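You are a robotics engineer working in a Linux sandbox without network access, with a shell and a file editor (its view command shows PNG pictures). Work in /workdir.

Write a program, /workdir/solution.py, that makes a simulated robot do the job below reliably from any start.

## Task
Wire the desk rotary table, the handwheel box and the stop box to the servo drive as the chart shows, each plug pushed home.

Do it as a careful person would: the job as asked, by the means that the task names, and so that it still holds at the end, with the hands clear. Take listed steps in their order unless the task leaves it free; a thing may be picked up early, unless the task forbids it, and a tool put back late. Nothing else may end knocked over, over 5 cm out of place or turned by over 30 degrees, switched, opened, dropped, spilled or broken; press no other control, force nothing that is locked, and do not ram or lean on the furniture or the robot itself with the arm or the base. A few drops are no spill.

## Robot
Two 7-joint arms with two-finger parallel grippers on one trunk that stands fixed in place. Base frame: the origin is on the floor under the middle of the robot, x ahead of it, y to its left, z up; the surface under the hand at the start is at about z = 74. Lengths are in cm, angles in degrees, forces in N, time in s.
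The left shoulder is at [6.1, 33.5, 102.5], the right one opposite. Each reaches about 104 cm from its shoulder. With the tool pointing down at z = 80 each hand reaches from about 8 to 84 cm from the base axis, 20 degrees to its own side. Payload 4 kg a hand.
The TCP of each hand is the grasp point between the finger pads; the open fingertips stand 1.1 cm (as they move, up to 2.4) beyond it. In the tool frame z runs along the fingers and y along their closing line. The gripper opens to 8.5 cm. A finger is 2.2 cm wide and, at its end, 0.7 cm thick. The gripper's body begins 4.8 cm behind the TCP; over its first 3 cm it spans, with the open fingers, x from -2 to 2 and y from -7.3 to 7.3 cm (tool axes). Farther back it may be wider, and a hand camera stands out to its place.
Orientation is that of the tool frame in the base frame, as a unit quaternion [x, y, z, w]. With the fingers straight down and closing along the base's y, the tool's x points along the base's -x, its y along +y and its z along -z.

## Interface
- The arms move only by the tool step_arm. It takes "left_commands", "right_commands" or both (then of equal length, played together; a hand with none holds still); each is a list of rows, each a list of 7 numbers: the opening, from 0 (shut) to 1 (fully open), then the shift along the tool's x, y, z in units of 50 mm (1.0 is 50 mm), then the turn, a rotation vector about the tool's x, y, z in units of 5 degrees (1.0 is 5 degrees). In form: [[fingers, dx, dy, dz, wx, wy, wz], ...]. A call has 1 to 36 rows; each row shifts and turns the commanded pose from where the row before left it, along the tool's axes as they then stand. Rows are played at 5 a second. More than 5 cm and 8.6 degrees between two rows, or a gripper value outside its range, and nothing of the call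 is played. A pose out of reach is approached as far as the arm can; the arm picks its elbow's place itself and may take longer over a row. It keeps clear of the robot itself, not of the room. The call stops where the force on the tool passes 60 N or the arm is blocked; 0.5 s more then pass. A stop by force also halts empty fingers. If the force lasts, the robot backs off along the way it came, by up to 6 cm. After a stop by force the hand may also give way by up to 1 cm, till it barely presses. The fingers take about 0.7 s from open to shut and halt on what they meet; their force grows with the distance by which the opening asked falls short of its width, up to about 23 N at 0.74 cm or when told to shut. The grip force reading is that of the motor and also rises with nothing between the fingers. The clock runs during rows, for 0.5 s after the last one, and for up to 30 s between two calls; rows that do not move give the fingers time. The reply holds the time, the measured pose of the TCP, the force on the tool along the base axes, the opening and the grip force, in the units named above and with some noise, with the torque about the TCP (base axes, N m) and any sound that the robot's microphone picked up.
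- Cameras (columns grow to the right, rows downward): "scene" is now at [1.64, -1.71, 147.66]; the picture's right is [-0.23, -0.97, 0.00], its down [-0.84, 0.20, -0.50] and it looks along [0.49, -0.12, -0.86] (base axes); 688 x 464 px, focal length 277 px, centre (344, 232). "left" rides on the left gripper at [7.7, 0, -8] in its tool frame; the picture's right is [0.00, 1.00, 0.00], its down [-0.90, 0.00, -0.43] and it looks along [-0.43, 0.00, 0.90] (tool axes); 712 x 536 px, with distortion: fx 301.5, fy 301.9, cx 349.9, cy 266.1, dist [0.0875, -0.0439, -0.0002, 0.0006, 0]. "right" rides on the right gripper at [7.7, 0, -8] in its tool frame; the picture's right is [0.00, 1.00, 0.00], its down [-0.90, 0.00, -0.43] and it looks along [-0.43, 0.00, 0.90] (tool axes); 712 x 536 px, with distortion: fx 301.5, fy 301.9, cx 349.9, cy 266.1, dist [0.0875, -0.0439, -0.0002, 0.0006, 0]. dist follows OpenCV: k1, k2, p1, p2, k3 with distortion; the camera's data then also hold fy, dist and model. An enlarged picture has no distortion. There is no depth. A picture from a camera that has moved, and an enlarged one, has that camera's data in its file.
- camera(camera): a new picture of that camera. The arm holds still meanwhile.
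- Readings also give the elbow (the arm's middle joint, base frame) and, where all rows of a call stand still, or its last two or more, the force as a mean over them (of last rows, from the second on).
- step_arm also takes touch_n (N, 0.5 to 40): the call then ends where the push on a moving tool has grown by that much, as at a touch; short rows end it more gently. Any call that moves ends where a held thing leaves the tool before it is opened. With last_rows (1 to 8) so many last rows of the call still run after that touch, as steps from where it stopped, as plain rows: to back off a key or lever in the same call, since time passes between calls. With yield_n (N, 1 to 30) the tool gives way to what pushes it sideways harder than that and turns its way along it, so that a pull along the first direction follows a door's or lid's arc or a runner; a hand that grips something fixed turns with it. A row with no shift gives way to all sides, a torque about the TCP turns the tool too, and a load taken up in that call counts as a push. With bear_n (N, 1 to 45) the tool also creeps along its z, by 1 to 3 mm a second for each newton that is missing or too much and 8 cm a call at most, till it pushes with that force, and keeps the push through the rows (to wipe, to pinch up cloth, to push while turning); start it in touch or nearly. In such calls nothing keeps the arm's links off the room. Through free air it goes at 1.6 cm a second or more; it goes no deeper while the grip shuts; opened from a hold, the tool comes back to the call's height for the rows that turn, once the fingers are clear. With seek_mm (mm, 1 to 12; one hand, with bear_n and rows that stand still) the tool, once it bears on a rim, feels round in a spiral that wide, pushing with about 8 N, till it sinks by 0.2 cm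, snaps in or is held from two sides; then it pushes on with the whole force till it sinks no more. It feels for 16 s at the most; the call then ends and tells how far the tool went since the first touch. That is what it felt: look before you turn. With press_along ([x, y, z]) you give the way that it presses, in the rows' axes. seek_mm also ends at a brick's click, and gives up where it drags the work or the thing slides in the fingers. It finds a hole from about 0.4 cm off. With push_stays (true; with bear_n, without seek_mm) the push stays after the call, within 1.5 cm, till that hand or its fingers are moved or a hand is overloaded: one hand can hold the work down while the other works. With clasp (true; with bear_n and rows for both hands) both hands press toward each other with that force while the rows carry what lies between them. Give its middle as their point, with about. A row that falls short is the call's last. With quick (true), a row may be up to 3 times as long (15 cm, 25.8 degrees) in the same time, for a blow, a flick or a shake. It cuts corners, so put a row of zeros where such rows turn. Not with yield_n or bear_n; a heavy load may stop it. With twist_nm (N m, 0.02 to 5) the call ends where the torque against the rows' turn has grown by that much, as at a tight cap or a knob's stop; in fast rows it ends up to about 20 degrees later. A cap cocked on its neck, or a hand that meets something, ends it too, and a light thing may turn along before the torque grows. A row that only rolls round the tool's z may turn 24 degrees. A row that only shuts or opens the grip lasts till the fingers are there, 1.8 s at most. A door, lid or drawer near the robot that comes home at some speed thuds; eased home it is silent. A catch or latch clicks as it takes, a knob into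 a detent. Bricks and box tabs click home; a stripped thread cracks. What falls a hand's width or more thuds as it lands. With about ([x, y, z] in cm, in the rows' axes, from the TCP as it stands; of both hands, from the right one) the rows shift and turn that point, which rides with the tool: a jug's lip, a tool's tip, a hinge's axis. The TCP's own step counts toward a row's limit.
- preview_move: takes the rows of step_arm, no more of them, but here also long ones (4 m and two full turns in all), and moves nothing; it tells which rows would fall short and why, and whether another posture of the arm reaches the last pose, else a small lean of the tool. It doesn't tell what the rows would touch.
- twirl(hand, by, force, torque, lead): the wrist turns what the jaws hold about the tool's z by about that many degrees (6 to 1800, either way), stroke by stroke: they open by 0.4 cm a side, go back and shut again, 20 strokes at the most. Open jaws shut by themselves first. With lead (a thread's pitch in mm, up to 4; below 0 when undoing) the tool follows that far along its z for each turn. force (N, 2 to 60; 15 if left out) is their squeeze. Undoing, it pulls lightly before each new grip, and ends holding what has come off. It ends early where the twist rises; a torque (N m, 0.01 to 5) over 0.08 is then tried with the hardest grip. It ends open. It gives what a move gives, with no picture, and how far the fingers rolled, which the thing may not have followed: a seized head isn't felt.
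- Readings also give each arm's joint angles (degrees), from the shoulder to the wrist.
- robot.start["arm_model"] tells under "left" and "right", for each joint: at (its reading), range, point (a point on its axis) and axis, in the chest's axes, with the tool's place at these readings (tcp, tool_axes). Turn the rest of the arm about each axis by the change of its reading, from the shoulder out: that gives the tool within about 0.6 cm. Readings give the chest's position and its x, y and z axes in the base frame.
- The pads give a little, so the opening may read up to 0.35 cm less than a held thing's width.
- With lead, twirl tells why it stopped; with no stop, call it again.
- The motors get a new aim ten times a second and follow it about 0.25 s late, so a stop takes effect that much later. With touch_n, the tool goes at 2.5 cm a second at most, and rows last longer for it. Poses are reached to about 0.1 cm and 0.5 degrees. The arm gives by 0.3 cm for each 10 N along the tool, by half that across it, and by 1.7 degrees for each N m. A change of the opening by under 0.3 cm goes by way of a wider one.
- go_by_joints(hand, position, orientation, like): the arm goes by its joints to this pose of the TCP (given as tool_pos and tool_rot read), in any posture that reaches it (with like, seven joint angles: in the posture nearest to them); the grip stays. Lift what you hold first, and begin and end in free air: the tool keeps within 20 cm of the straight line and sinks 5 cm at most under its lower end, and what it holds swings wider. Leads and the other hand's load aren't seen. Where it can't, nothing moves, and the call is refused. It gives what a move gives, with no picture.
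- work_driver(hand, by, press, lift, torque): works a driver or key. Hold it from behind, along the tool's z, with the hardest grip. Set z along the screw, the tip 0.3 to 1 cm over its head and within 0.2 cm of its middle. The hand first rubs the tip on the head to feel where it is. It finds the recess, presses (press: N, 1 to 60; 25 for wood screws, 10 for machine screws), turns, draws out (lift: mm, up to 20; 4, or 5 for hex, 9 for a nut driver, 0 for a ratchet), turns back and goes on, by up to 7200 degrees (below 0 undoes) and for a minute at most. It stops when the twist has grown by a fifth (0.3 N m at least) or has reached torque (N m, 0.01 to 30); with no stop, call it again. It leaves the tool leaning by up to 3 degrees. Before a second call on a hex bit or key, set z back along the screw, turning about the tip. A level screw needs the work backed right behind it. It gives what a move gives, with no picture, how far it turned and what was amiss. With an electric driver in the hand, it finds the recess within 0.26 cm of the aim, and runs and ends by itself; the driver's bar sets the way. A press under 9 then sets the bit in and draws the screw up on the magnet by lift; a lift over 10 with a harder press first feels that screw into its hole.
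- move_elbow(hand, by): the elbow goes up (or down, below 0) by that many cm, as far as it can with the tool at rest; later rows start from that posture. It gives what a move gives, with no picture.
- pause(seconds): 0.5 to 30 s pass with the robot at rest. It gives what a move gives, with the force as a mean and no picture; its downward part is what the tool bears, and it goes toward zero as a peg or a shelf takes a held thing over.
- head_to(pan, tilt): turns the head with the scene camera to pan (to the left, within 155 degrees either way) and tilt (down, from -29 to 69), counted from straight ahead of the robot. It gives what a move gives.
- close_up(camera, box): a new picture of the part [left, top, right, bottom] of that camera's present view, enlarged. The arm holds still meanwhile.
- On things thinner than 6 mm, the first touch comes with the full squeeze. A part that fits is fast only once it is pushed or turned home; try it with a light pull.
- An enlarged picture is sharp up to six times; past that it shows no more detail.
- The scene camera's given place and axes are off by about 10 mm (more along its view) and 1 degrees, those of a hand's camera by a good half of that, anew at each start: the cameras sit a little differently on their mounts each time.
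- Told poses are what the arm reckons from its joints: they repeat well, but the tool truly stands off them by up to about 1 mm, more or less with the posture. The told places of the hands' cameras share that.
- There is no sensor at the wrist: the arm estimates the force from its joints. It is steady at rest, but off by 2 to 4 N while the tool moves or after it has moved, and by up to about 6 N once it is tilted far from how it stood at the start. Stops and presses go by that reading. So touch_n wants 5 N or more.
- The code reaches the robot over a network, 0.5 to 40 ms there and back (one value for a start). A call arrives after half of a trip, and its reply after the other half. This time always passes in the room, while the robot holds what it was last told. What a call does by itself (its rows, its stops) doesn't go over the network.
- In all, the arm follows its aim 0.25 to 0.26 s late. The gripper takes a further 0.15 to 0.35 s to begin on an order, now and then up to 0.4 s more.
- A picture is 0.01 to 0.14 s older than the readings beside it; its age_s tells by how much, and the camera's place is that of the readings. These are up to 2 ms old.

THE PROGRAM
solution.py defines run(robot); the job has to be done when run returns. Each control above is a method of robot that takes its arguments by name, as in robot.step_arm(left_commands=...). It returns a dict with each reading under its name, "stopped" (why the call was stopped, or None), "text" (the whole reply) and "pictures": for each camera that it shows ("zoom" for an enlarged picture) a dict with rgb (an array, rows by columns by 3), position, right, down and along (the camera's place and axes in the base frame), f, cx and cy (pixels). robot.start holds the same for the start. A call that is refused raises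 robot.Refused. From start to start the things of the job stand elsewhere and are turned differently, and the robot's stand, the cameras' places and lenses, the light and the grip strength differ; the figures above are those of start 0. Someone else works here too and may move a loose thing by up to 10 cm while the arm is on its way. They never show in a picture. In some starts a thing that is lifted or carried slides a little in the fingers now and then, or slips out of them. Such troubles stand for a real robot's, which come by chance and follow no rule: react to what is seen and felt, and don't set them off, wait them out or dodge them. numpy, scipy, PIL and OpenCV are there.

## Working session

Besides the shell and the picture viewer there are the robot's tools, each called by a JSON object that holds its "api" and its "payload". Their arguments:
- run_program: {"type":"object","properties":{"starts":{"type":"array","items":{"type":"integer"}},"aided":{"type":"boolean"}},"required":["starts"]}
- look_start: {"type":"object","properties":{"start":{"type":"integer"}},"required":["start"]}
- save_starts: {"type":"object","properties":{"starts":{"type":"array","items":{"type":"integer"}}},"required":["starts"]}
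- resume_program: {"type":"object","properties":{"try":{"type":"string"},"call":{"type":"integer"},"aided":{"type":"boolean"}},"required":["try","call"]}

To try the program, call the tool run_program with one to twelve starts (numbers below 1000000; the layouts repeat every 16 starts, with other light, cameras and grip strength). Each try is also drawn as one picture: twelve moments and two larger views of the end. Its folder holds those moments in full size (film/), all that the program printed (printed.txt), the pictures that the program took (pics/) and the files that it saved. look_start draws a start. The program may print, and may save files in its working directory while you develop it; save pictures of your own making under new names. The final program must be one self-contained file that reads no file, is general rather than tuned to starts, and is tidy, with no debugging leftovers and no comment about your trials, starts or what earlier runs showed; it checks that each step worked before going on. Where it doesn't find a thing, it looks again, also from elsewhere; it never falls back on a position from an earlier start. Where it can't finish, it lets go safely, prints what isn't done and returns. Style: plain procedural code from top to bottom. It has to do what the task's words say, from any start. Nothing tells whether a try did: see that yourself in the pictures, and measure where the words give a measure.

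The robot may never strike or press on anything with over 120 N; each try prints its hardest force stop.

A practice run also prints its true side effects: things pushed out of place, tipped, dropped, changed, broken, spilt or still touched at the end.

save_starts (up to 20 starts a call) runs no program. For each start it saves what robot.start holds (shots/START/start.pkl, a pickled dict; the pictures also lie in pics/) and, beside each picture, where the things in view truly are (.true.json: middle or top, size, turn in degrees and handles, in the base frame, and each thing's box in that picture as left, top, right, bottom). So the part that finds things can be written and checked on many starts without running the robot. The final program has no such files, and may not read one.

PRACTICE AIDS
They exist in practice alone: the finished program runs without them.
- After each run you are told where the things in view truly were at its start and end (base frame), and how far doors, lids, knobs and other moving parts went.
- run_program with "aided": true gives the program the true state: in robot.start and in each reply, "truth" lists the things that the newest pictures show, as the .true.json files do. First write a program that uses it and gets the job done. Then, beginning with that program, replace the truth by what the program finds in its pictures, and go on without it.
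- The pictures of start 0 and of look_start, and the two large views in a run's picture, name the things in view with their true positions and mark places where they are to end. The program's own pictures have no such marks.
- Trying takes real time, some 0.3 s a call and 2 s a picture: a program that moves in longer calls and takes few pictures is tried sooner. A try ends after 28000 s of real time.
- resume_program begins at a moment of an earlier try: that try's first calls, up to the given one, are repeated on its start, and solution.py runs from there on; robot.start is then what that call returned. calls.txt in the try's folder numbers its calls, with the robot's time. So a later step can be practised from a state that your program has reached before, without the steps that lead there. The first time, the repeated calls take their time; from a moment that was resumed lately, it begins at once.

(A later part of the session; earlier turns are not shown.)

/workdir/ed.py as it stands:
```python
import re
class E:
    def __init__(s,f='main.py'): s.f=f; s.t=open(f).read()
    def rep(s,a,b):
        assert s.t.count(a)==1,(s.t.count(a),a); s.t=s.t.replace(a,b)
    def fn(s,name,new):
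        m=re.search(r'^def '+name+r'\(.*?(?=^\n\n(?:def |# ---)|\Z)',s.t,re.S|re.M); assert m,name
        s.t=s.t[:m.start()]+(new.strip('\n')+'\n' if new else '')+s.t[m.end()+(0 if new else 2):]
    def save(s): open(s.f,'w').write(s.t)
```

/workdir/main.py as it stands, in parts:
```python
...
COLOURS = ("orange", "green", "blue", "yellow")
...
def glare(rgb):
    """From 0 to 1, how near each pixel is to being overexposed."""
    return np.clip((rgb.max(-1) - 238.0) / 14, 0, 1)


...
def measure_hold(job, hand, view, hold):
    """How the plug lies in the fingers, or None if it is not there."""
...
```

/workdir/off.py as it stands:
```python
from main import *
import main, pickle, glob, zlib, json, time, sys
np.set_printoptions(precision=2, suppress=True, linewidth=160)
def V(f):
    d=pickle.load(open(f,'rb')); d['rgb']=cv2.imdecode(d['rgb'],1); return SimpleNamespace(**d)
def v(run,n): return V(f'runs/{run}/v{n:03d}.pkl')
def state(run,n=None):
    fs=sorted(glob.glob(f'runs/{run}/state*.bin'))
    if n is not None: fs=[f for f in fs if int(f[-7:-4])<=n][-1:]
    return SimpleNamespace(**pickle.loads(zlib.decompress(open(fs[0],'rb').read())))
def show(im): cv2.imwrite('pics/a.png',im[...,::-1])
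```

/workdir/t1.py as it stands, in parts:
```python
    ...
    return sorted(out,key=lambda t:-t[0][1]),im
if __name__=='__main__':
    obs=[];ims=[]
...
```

```bash
cd /workdir; cat > sm.py <<'EOF'
import sys,re
# one line per step
for run in sys.argv[1:]:
    print('==',run); line=''
    for l in open(f'runs/{run}/log.txt'):
        if l.startswith('STEP'): print(line); t=l.split(); line=f'{t[1]}@{t[3]}'
        elif l.startswith('  pick {'):
            m=re.search(r'hand=(.).*attitude=\[(\S+) (\S+) (\S+)\].*cost=(\S+) thing=\{colour=(.)\S* place=\[(\S+) (\S+)',l); g=m.groups()
            line+=f" {g[0].upper()}:{g[5]}{'' if 'score' in l else '~'}({float(g[6]):.0f},{float(g[7]):.0f},{float(g[1]):.0f})"+(f'r{g[2]}p{g[3]}' if g[2]+g[3]!='00' else '')+f' c{float(g[4]):.0f}'
        elif l.startswith('  picked None'): line+=' NOPICK'
        elif l.startswith('  SHIFT'): line+=' FREE-'+l.split()[1][0]
        elif l.startswith('  lay'): t=re.findall(r'[-\d.]+',l); line+=f' lay({float(t[0]):.0f},{float(t[1]):.0f})'
        elif l.startswith('  hold') and 'None' in l: line+=' NOHOLD'
        elif l.startswith('  push'): line+=' push'+('+' if 'True' in l else '-')
        elif l.startswith('  plugged F'): line+=' FAIL'
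        elif l.startswith('  gap'): line+=' gap'+l.split()[3]
        elif 'HEARD' in l and 'snap' not in l: line+=' <'+l.split('HEARD')[1].strip()+'>'
    print(line)
EOF
python3 sm.py 009_start0 009_start2; awk '/^STEP 5 /,/^STEP 8 /' runs/009_start2/log.txt | cut -c1-220
```

```text
== 009_start0

1@28 R:b(40,-39,-84) c0 lay(36,-63)
2@41 R:y(28,-42,-90)r-5p0 c4 lay(26,-57)
3@54 L:g(45,18,78)r-15p0 c11 lay(26,40)
4@67 L:o(46,10,80)r-25p0 c18 lay(36,35)
5@80 R:b(39,-40,-90) c0 lay(35,-62)
6@93 L:g(32,21,98) c0 lay(25,40)
7@106 R:b(37,-41,-86) c0 lay(35,-62)
8@119 L:g(30,23,92) c0 lay(25,40)
9@132 R:g(33,-4,-78) c1 FAIL lay(35,-1) <thud, thud, thud>
10@147 R:o(41,-9,-82) c0 FAIL lay(37,-8)
11@162 R:o(37,-8,-26) c1 FAIL lay(35,-6)
12@177 R:o(36,-5,-24) c1 FAIL lay(37,-11)
13@192 R:o(38,-11,-32) c0 FAIL lay(37,-8)
14@207 R:o(38,-8,-26) c1 FAIL lay(35,-6)
15@222 R:o(36,-6,-26) c1 FAIL lay(37,-12)
16@237 R:o(38,-11,-30) c0 FAIL lay(37,-8)
17@252 R:o(38,-8,-26) c1 FAIL lay(35,-6)
18@267 R:o(36,-5,-26) c1 FAIL lay(37,-11)
19@282 R:o(38,-11,-28) c0 FAIL lay(37,-8)
20@297 R:o(37,-7,-26) c1 FAIL lay(35,-5)
21@312 R:o(36,-5,-26) c1 FAIL lay(37,-11)
22@327 R:o(38,-11,-26) c0 FAIL lay(37,-7)
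23@342
== 009_start2

1@28 R:b(37,-35,-90) c0 lay(41,-58)
2@41 R:y(31,-39,-86) c0 lay(31,-53)
3@54 L:o(47,11,94) c3 lay(41,40)
4@68 L:g(49,23,82)r-15p0 c11 lay(31,45)
5@81 L:b(39,-14,94) c1 push+
6@98 R:o(47,-4,-68) c1 FAIL lay(41,-4)
7@113 R:g(44,2,-76) c1 push+
8@130 R:o(41,-8,-66) c1 FAIL lay(42,-3)
9@145 R:o(42,-3,-34) c1 FAIL lay(42,0)
10@160 L:o(42,0,-30) c1 FAIL lay(40,-4)
11@175 R:o(41,-7,-16) c1 FAIL lay(42,-3)
12@190 R:o(42,-3,-20) c1 FAIL lay(42,1)
13@205 L:o(41,0,-14) c1 FAIL lay(41,-5)
14@220 R:o(42,-7,-14) c1 FAIL lay(42,-3)
15@235 R:o(42,-3,-20) c1 FAIL lay(39,-3)
16@250 R:o(39,-3,-20) c1 FAIL lay(45,-0)
17@265 R:o(45,-1,-14) c1 FAIL lay(42,-3)
18@280 R:o(42,-3,-18) c1 FAIL lay(39,-2)
19@295 R:o(39,-2,-22) c1 FAIL lay(45,-7)
20@310 R:o(45,-7,-26) c1 FAIL lay(42,-3)
21@325 R:o(42,-3,-22) c1 FAIL lay(40,-2)
22@340 R:o(39,-2,-20) c1 FAIL lay(45,-7)
23@355
STEP 5 call 81 cpu 8.77
  survey o(47.2,-3.6,-68) o(40.5,39.6,90) g(43.8,2.5,-76) g(30.4,44.7,98) b(38.7,-13.7,94) b(41.2,-57.9,-90) y(29.8,-8.8,92) y(30.6,-53.1,-94)
  pick {hand=left position=[38.69 -14.08 76.32] attitude=[94 0 0] opening=2.34 cost=0.95 thing={colour=blue place=[38.67 -13.73 74.64] yaw=94 score=1.35}}
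    . 84 109.50 l [38.42 -14.19 87.35] F [-0.50 0.10 -0.30] w 2.30   
   local 85 [{colour=blue place=[38.59 -13.42 74.64] yaw=94 score=1.45}] [[[38.60 -13.50 74.80] 90]]
    . 86 110.50 l [38.69 -13.74 80.80] F [-0.50 -1.10 1.00] w 2.30   
   local 87 [{colour=blue place=[38.56 -13.32 74.64] yaw=94 score=1.46}] [[[38.60 -13.50 74.80] 90]]
    . 88 111.50 l [38.52 -13.72 77.88] F [0.30 -0.40 -0.30] w 2.30   
    . 89 113.40 l [38.61 -13.66 76.41] F [-1.00 1.10 4.20] w 2.30 {'touch_n': 7}  
    . 90 115.10 l [38.53 -13.72 76.44] F [-1.60 0.90 6.70] w 1.44   
  picked {colour=blue place=[-0.40 -0.00 1.80] dip=0}
    . 91 119.20 l [49.95 -14.89 79.72] F [-0.50 -0.60 -0.10] w 1.44   
  hold 92 {colour=blue place=[0.02 0.03 1.71] dip=1.55 share=0.98} true [[[-0.25 -0.02 1.72] 90]]
   sight [-0.00 0.00 -0.05]
    . 93 120.50 l [51.14 -15.02 79.67] F [0.10 0.10 0.30] w 1.44   
    . 94 122.30 l [51.41 -15.00 79.89] F [-1.40 1.70 2.00] w 1.44 {'touch_n': 8} row 7 (left hand): the force on the tool changed by as much as was as 
    . 95 132.50 l [52.52 -14.90 79.98] F [-1.80 1.00 -0.20] w 1.44 {'bear_n': 12, 'seek_mm': 4} row 3 (left hand): it sank and bears again, or is held from two sides HEARD snap
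  push True end-aim [-0.05 0.10 0.19]
    . 96 134.00 l [52.51 -14.90 79.99] F [-0.80 0.10 -0.60] w 2.82   
    . 97 134.90 l [51.93 -14.91 81.45] F [-0.70 -0.30 -0.20] w 2.82   
  plugged True
    . 98 139.30 l [27.94 49.92 98.17] F [-0.90 -1.30 -0.40] w 2.82   
STEP 6 call 98 cpu 9.85
  survey o(47.2,-3.6,-68) o(40.6,39.6,90) g(43.8,2.5,-76) g(30.4,44.7,98) b(40.4,-51.7,-82) y(29.8,-8.8,92) y(30.6,-53.2,-94)
  pick {hand=right position=[47.08 -3.25 76.32] attitude=[-68 0 0] opening=2.34 cost=0.60 thing={colour=orange place=[47.21 -3.58 74.64] yaw=-68 score=1.37}}
    . 101 143.00 r [47.06 -3.24 87.26] F [-0.30 -2.00 0.70] w 2.40   
   local 102 [{colour=orange place=[47.15 -3.75 74.64] yaw=-70 score=1.44}] [[[47.20 -3.60 74.80] 90]]
    . 103 144.00 r [47.15 -3.42 80.80] F [1.90 -0.40 -1.30] w 2.40   
   local 104 [{colour=orange place=[47.14 -3.90 74.64] yaw=-72 score=1.41}] [[[47.20 -3.60 74.80] 90]]
    . 105 145.00 r [46.96 -3.67 77.86] F [-1.50 -2.50 -1.40] w 2.40   
    . 106 146.90 r [47.00 -3.65 76.32] F [0.80 -1.10 -0.10] w 2.40 {'touch_n': 7}  
    . 107 148.40 r [46.95 -3.64 76.35] F [-1.10 -1.40 1.70] w 1.47   
  picked {colour=orange place=[-0.31 0.00 1.71] dip=0}
    . 108 151.90 r [50.09 -2.97 79.68] F [-1.10 -2.20 -2.60] w 1.47   
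  hold 109 {colour=orange place=[0.27 -0.05 1.42] dip=2.21 share=0.98} true [[[-0.00 -0.03 1.58] 91]]
   sight [-0.00 0.00 -0.02]
  plugged False
  lay [41.40 -4.28 74.64] -29.99
    . 110 154.40 r [41.07 -4.14 77.52] F [0.00 -1.30 -1.50] w 1.47   
    . 111 155.70 r [41.09 -4.19 76.44] F [1.80 -1.50 -1.60] w 1.47 {'touch_n': 7}  
    . 112 157.00 r [41.10 -4.16 76.47] F [0.70 -2.30 -2.80] w 2.53   
    . 113 160.50 r [27.69 -49.90 97.91] F [0.90 -0.40 -3.70] w 2.53   
STEP 7 call 113 cpu 10.88
  survey o(41.3,-4.8,-38) o(53.1,30.7,56) g(30.3,44.7,102) g(43.8,2.4,-76) b(40.4,-51.7,-82) y(29.8,-8.8,92) y(30.6,-53.1,-94)
  pick {hand=right position=[43.76 2.76 76.32] attitude=[-76 0 0] opening=2.34 cost=0.73 thing={colour=green place=[43.84 2.43 74.64] yaw=-76 score=1.37}}
    . 116 164.70 r [43.91 2.67 87.19] F [0.40 -2.10 -1.10] w 2.40   
   local 117 [{colour=green place=[43.84 2.18 74.64] yaw=-78 score=1.47}] [[[43.90 2.40 74.80] 90]]
    . 118 165.70 r [43.76 2.47 80.79] F [-0.10 -0.90 -0.40] w 2.40   
   local 119 [{colour=green place=[43.78 2.14 74.64] yaw=-78 score=1.44}] [[[43.90 2.40 74.80] 90]]
    . 120 166.70 r [43.72 2.59 77.83] F [0.40 -1.10 -1.50] w 2.40   
    . 121 168.60 r [43.73 2.52 76.32] F [-0.40 -2.30 2.20] w 2.37 {'touch_n': 7}  
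    . 122 170.50 r [43.73 2.55 76.35] F [-0.70 -3.10 5.50] w 1.47   
  picked {colour=green place=[-0.42 -0.00 1.71] dip=0}
    . 123 174.20 r [49.94 3.04 79.63] F [0.30 -2.00 -2.60] w 1.47   
  hold 124 {colour=green place=[-0.17 -0.05 1.73] dip=1.20 share=0.98} true [[[-0.15 -0.14 1.63] 90]]
   sight [-0.00 0.05 -0.02]
    . 125 175.50 r [50.86 3.06 79.87] F [0.40 0.40 -0.60] w 1.47   
    . 126 178.50 r [51.98 3.12 79.86] F [-1.30 0.30 -1.50] w 1.47 {'touch_n': 8} row 13 (right hand): the force on the tool changed by as much as was  
    . 127 180.70 r [52.50 3.12 79.83] F [-2.50 -1.20 -1.00] w 1.47 {'touch_n': 18} row 9 (right hand): the force on the tool changed by as much as was a HEARD snap
  push True end-aim [0.12 -0.00 0.02]
    . 128 182.00 r [52.54 3.11 79.85] F [-0.80 -1.10 -0.40] w 2.82   
    . 129 182.70 r [51.95 3.13 81.35] F [-0.10 -1.80 -3.00] w 2.82   
  plugged True
    . 130 186.50 r [28.05 -50.05 98.13] F [-0.40 -1.50 -1.80] w 2.82   
STEP 8 call 130 cpu 11.92
```

```bash
cd /workdir && cat > plans.py <<'EOF'
import sys,cv2,numpy as np
# plans.py run:step,step ...
ims=[]
for a in sys.argv[1:]:
    run,ss=a.split(':')
    for s in ss.split(','):
        im=cv2.resize(cv2.imread(f'runs/{run}/plan{int(s):02d}.png'),(640,184),interpolation=cv2.INTER_AREA)
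        cv2.putText(im,f'{run[4:]}:{s}',(2,178),0,0.45,(255,255,255),1); ims.append(im)
if len(ims)%2: ims.append(ims[0]*0)
cv2.imwrite('pics/a.png',np.vstack([np.hstack(ims[i:i+2]) for i in range(0,len(ims),2)]))
EOF
python3 plans.py 009_start0:1,2,3,4,5,6,7,8,9,10 009_start2:1,5,6,7,8,9
python3 - <<'EOF'
from off import *
ims=[cv2.resize(v('009_start2',n).rgb,None,fx=.6,fy=.6) for n in (92,109,124,104)]
h=max(i.shape[0] for i in ims); print([i.shape for i in ims])
cv2.imwrite('pics/b.png',np.hstack([np.pad(i,((0,h-i.shape[0]),(0,0),(0,0))) for i in ims])[...,::-1])
EOF
grep -h '^  hold' runs/009_start{0,5,11,14}/log.txt | awk 'NR%3==1' | cut -c8-150
```

```text
[(323, 427, 3), (323, 427, 3), (323, 427, 3), (322, 427, 3)]
143 {colour=green place=[0.13 0.02 1.45] dip=2.13 share=0.98} true [[[0.04 0.04 1.73] 90]]
188 {colour=orange place=[0.39 -0.00 1.22] dip=-0.68 share=0.98} true [[[0.02 0.03 1.76] 93]]
233 {colour=orange place=[0.39 -0.02 1.15] dip=2.53 share=0.98} true [[[0.07 -0.01 1.70] 90]]
278 {colour=orange place=[0.30 -0.00 1.17] dip=2.57 share=0.98} true [[[-0.10 0.03 1.71] 90]]
323 {colour=orange place=[0.36 -0.02 1.14] dip=2.50 share=0.98} true [[[0.00 0.01 1.69] 90]]
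108 {colour=yellow place=[0.17 -0.03 1.43] dip=2.37 share=0.98} true [[[-0.14 -0.06 1.68] 90]]
153 {colour=yellow place=[0.18 0.05 1.41] dip=1.16 share=0.98} true [[[-0.06 -0.05 1.66] 90]]
198 {colour=yellow place=[0.28 0.04 1.42] dip=1.50 share=0.98} true [[[0.03 -0.01 1.69] 90]]
243 {colour=yellow place=[0.22 0.05 1.40] dip=1.36 share=0.98} true [[[-0.04 -0.05 1.68] 90]]
288 {colour=yellow place=[0.20 0.05 1.43] dip=1.30 share=0.98} true [[[-0.08 -0.02 1.67] 90]]
333 {colour=yellow place=[0.27 0.06 1.43] dip=1.34 share=0.98} true [[[-0.01 0.00 1.68] 90]]
134 {colour=blue place=[-0.00 -0.05 1.52] dip=2.50 share=0.98} true [[[-0.21 0.06 1.71] 90]]
181 {colour=orange place=[0.23 0.01 1.26] dip=2.30 share=0.98} true [[[-0.16 0.12 1.66] 90]]
231 {colour=orange place=[0.24 -0.00 1.26] dip=2.71 share=0.98} true [[[-0.18 0.05 1.64] 90]]
276 {colour=orange place=[0.20 -0.01 1.24] dip=2.29 share=0.98} true [[[-0.17 0.04 1.63] 90]]
321 {colour=orange place=[0.21 -0.00 1.25] dip=2.18 share=0.98} true [[[-0.13 0.12 1.68] 90]]
108 {colour=yellow place=[0.31 -0.04 1.37] dip=2.55 share=0.98} true [[[0.02 -0.05 1.62] 90]]
153 {colour=yellow place=[0.43 -0.03 1.37] dip=2.60 share=0.98} true [[[0.17 0.02 1.65] 89]]
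198 {colour=yellow place=[0.38 -0.01 1.35] dip=2.40 share=0.98} true [[[0.13 -0.07 1.71] 89]]
243 {colour=yellow place=[0.25 -0.02 1.40] dip=2.25 share=0.98} true [[[-0.01 0.02 1.71] 90]]
288 {colour=yellow place=[0.39 -0.01 1.42] dip=2.16 share=0.98} true [[[0.19 -0.06 1.68] 90]]
333 {colour=yellow place=[0.28 -0.02 1.35] dip=2.44 share=0.98} true [[[0.05 -0.05 1.69] 90]]
```

View /workdir/pics/a.png

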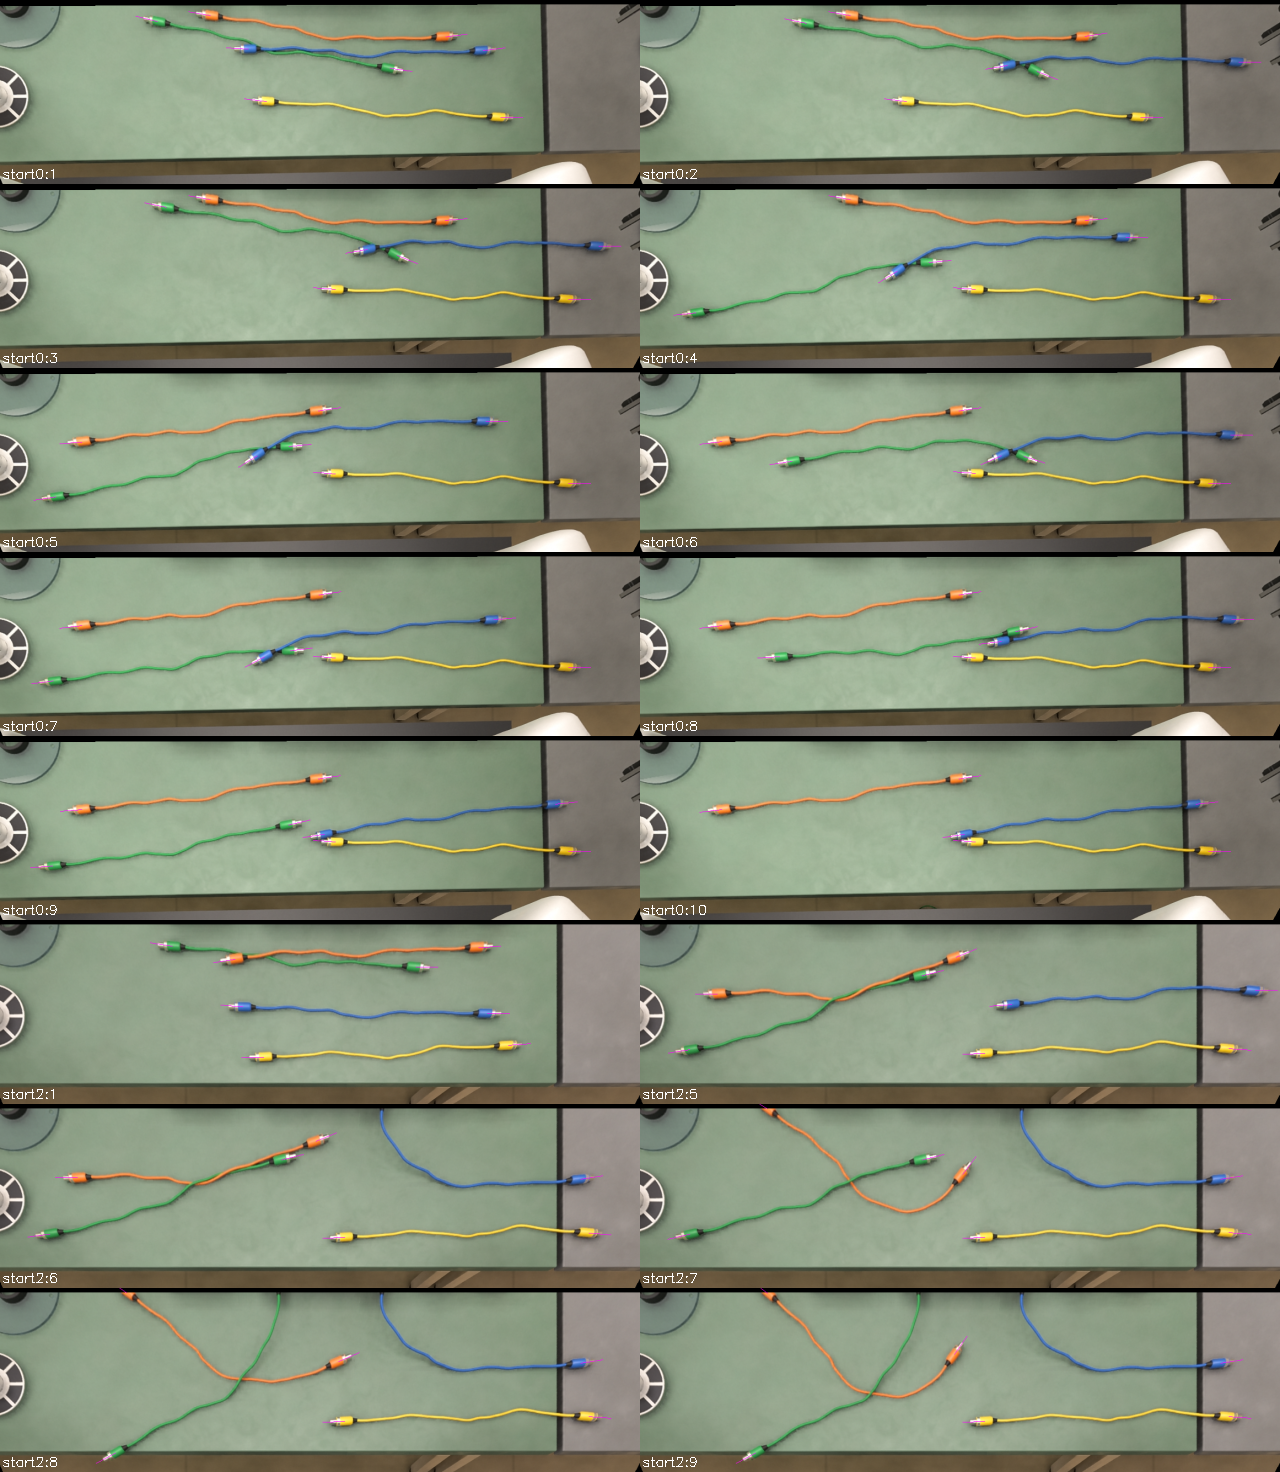

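View /workdir/pics/b.png

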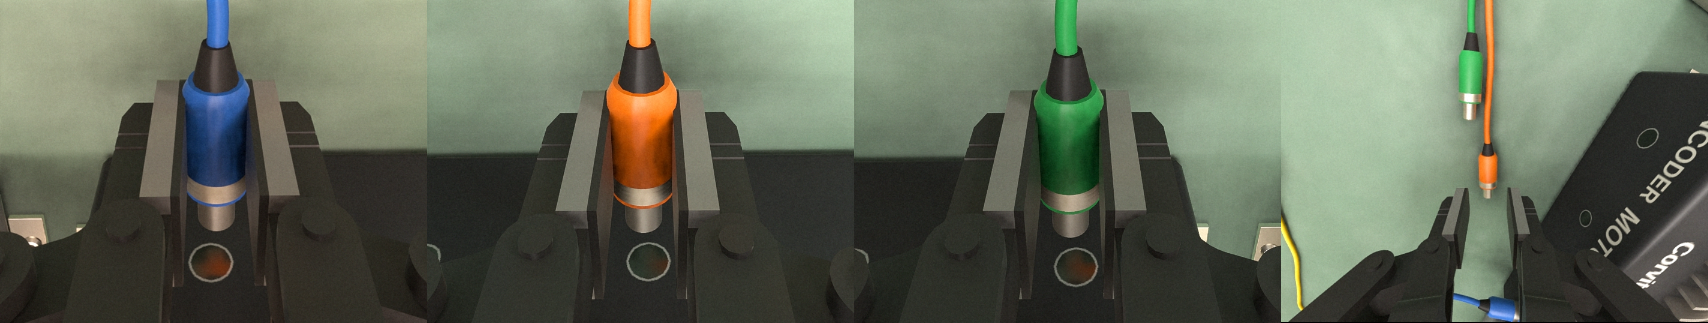

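```bash
cd /workdir
cat > t6.py <<'EOF'
from off import *
import re
D=[]
for run in sys.argv[1:]:
    job=state(run); seen={}
    for l in open(f'runs/{run}/log.txt'):
        m=re.match(r'  hold (\d+) \{colour=(\w+).*true \[\[\[(\S+) (\S+) (\S+)\]',l)
        if m:
            u=v(run,int(m[1])); k=(m[2],u.camera); seen[k]=seen.get(k,0)+1
            if seen[k]<=2: D.append((job,u,m[2],np.array([float(m[i]) for i in (3,4,5)])))
def ev():
    R={}
    for job,u,c,t in D:
        job.now=u.now; h=measure_hold(job,u.camera,u,SimpleNamespace(colour=c,place=np.array([-0.3,0,1.7]),dip=0))
        R.setdefault(c,[]).append([*(h.place-t),h.dip,h.share] if h else [np.nan]*5)
    for c in R: print('  ',c,len(R[c]),np.mean(R[c],0),np.std(R[c],0))
def mk(lim,off):
    def ce(job, view, colour):
        rgb = cv2.GaussianBlur(view.rgb.astype(np.float32), (0, 0), 1)
        red, green, blue = np.moveaxis(rgb, -1, 0)
        excess = {"orange": red - blue, "yellow": red - blue, "green": green - red, "blue": blue - red}[colour]
        return np.clip(((1 + glare(rgb)) * excess / (rgb.max(2) + off) - lim[COLOURS.index(colour)]) / 0.1, -1, 1)
    return ce
if __name__=='__main__':
  for body in (((-1.6,0.57),(-1.25,0.75),(0.8,0.74)),((-1.6,0.58),(-1.3,0.76),(0.8,0.75))):
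    for lim,off in (((0.38,0.26,0.18,0.42),12),((0.38,0.17,0.17,0.33),60)):
        main.PLUG_BODY=body; main.colour_evidence=mk(lim,off); print(body,lim); ev()
EOF
python3 t6.py 009_start0 009_start2 009_start5 009_start11 009_start14
```

```text
((-1.6, 0.57), (-1.25, 0.75), (0.8, 0.74)) (0.38, 0.26, 0.18, 0.42)
   green 4 [-0.05  0.02  0.09  1.    0.98] [0.05 0.04 0.12 0.24 0.  ]
   orange 8 [ 0.22 -0.02 -0.16  1.    0.98] [0.08 0.05 0.14 0.41 0.  ]
   blue 3 [ 0.04 -0.02  0.1   0.95  0.98] [0.09 0.07 0.08 0.38 0.  ]
   yellow 7 [ 0.12  0.04 -0.04  1.09  0.98] [0.07 0.04 0.04 0.87 0.  ]
((-1.6, 0.57), (-1.25, 0.75), (0.8, 0.74)) (0.38, 0.17, 0.17, 0.33)
   green 4 [-0.06  0.01  0.1   0.92  0.97] [0.06 0.05 0.12 0.4  0.  ]
   orange 8 [ 0.08 -0.01  0.02  0.95  0.98] [0.08 0.05 0.13 0.45 0.01]
   blue 3 [-0.04 -0.03  0.19  0.64  0.96] [0.07 0.06 0.07 0.29 0.01]
   yellow 7 [0.07 0.04 0.02 1.26 0.98] [0.05 0.04 0.05 0.97 0.  ]
((-1.6, 0.58), (-1.3, 0.76), (0.8, 0.75)) (0.38, 0.26, 0.18, 0.42)
   green 4 [-0.19  0.02  0.23 -0.05  0.98] [0.07 0.04 0.13 0.32 0.  ]
   orange 8 [ 0.08 -0.02 -0.01 -0.31  0.98] [0.1  0.05 0.14 0.65 0.  ]
   blue 3 [-0.07 -0.02  0.23  0.09  0.98] [0.09 0.07 0.08 0.38 0.  ]
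   yellow 7 [0.01 0.04 0.08 0.23 0.98] [0.05 0.04 0.05 0.92 0.  ]
((-1.6, 0.58), (-1.3, 0.76), (0.8, 0.75)) (0.38, 0.17, 0.17, 0.33)
   green 4 [-0.2   0.02  0.25 -0.16  0.97] [0.1  0.04 0.15 0.63 0.  ]
   orange 8 [-0.06 -0.01  0.18 -0.37  0.98] [0.11 0.05 0.12 0.65 0.  ]
   blue 3 [-0.16 -0.02  0.33 -0.39  0.96] [0.08 0.07 0.1  0.49 0.01]
   yellow 7 [-0.04  0.04  0.14  0.42  0.98] [0.04 0.04 0.06 1.02 0.  ]
```

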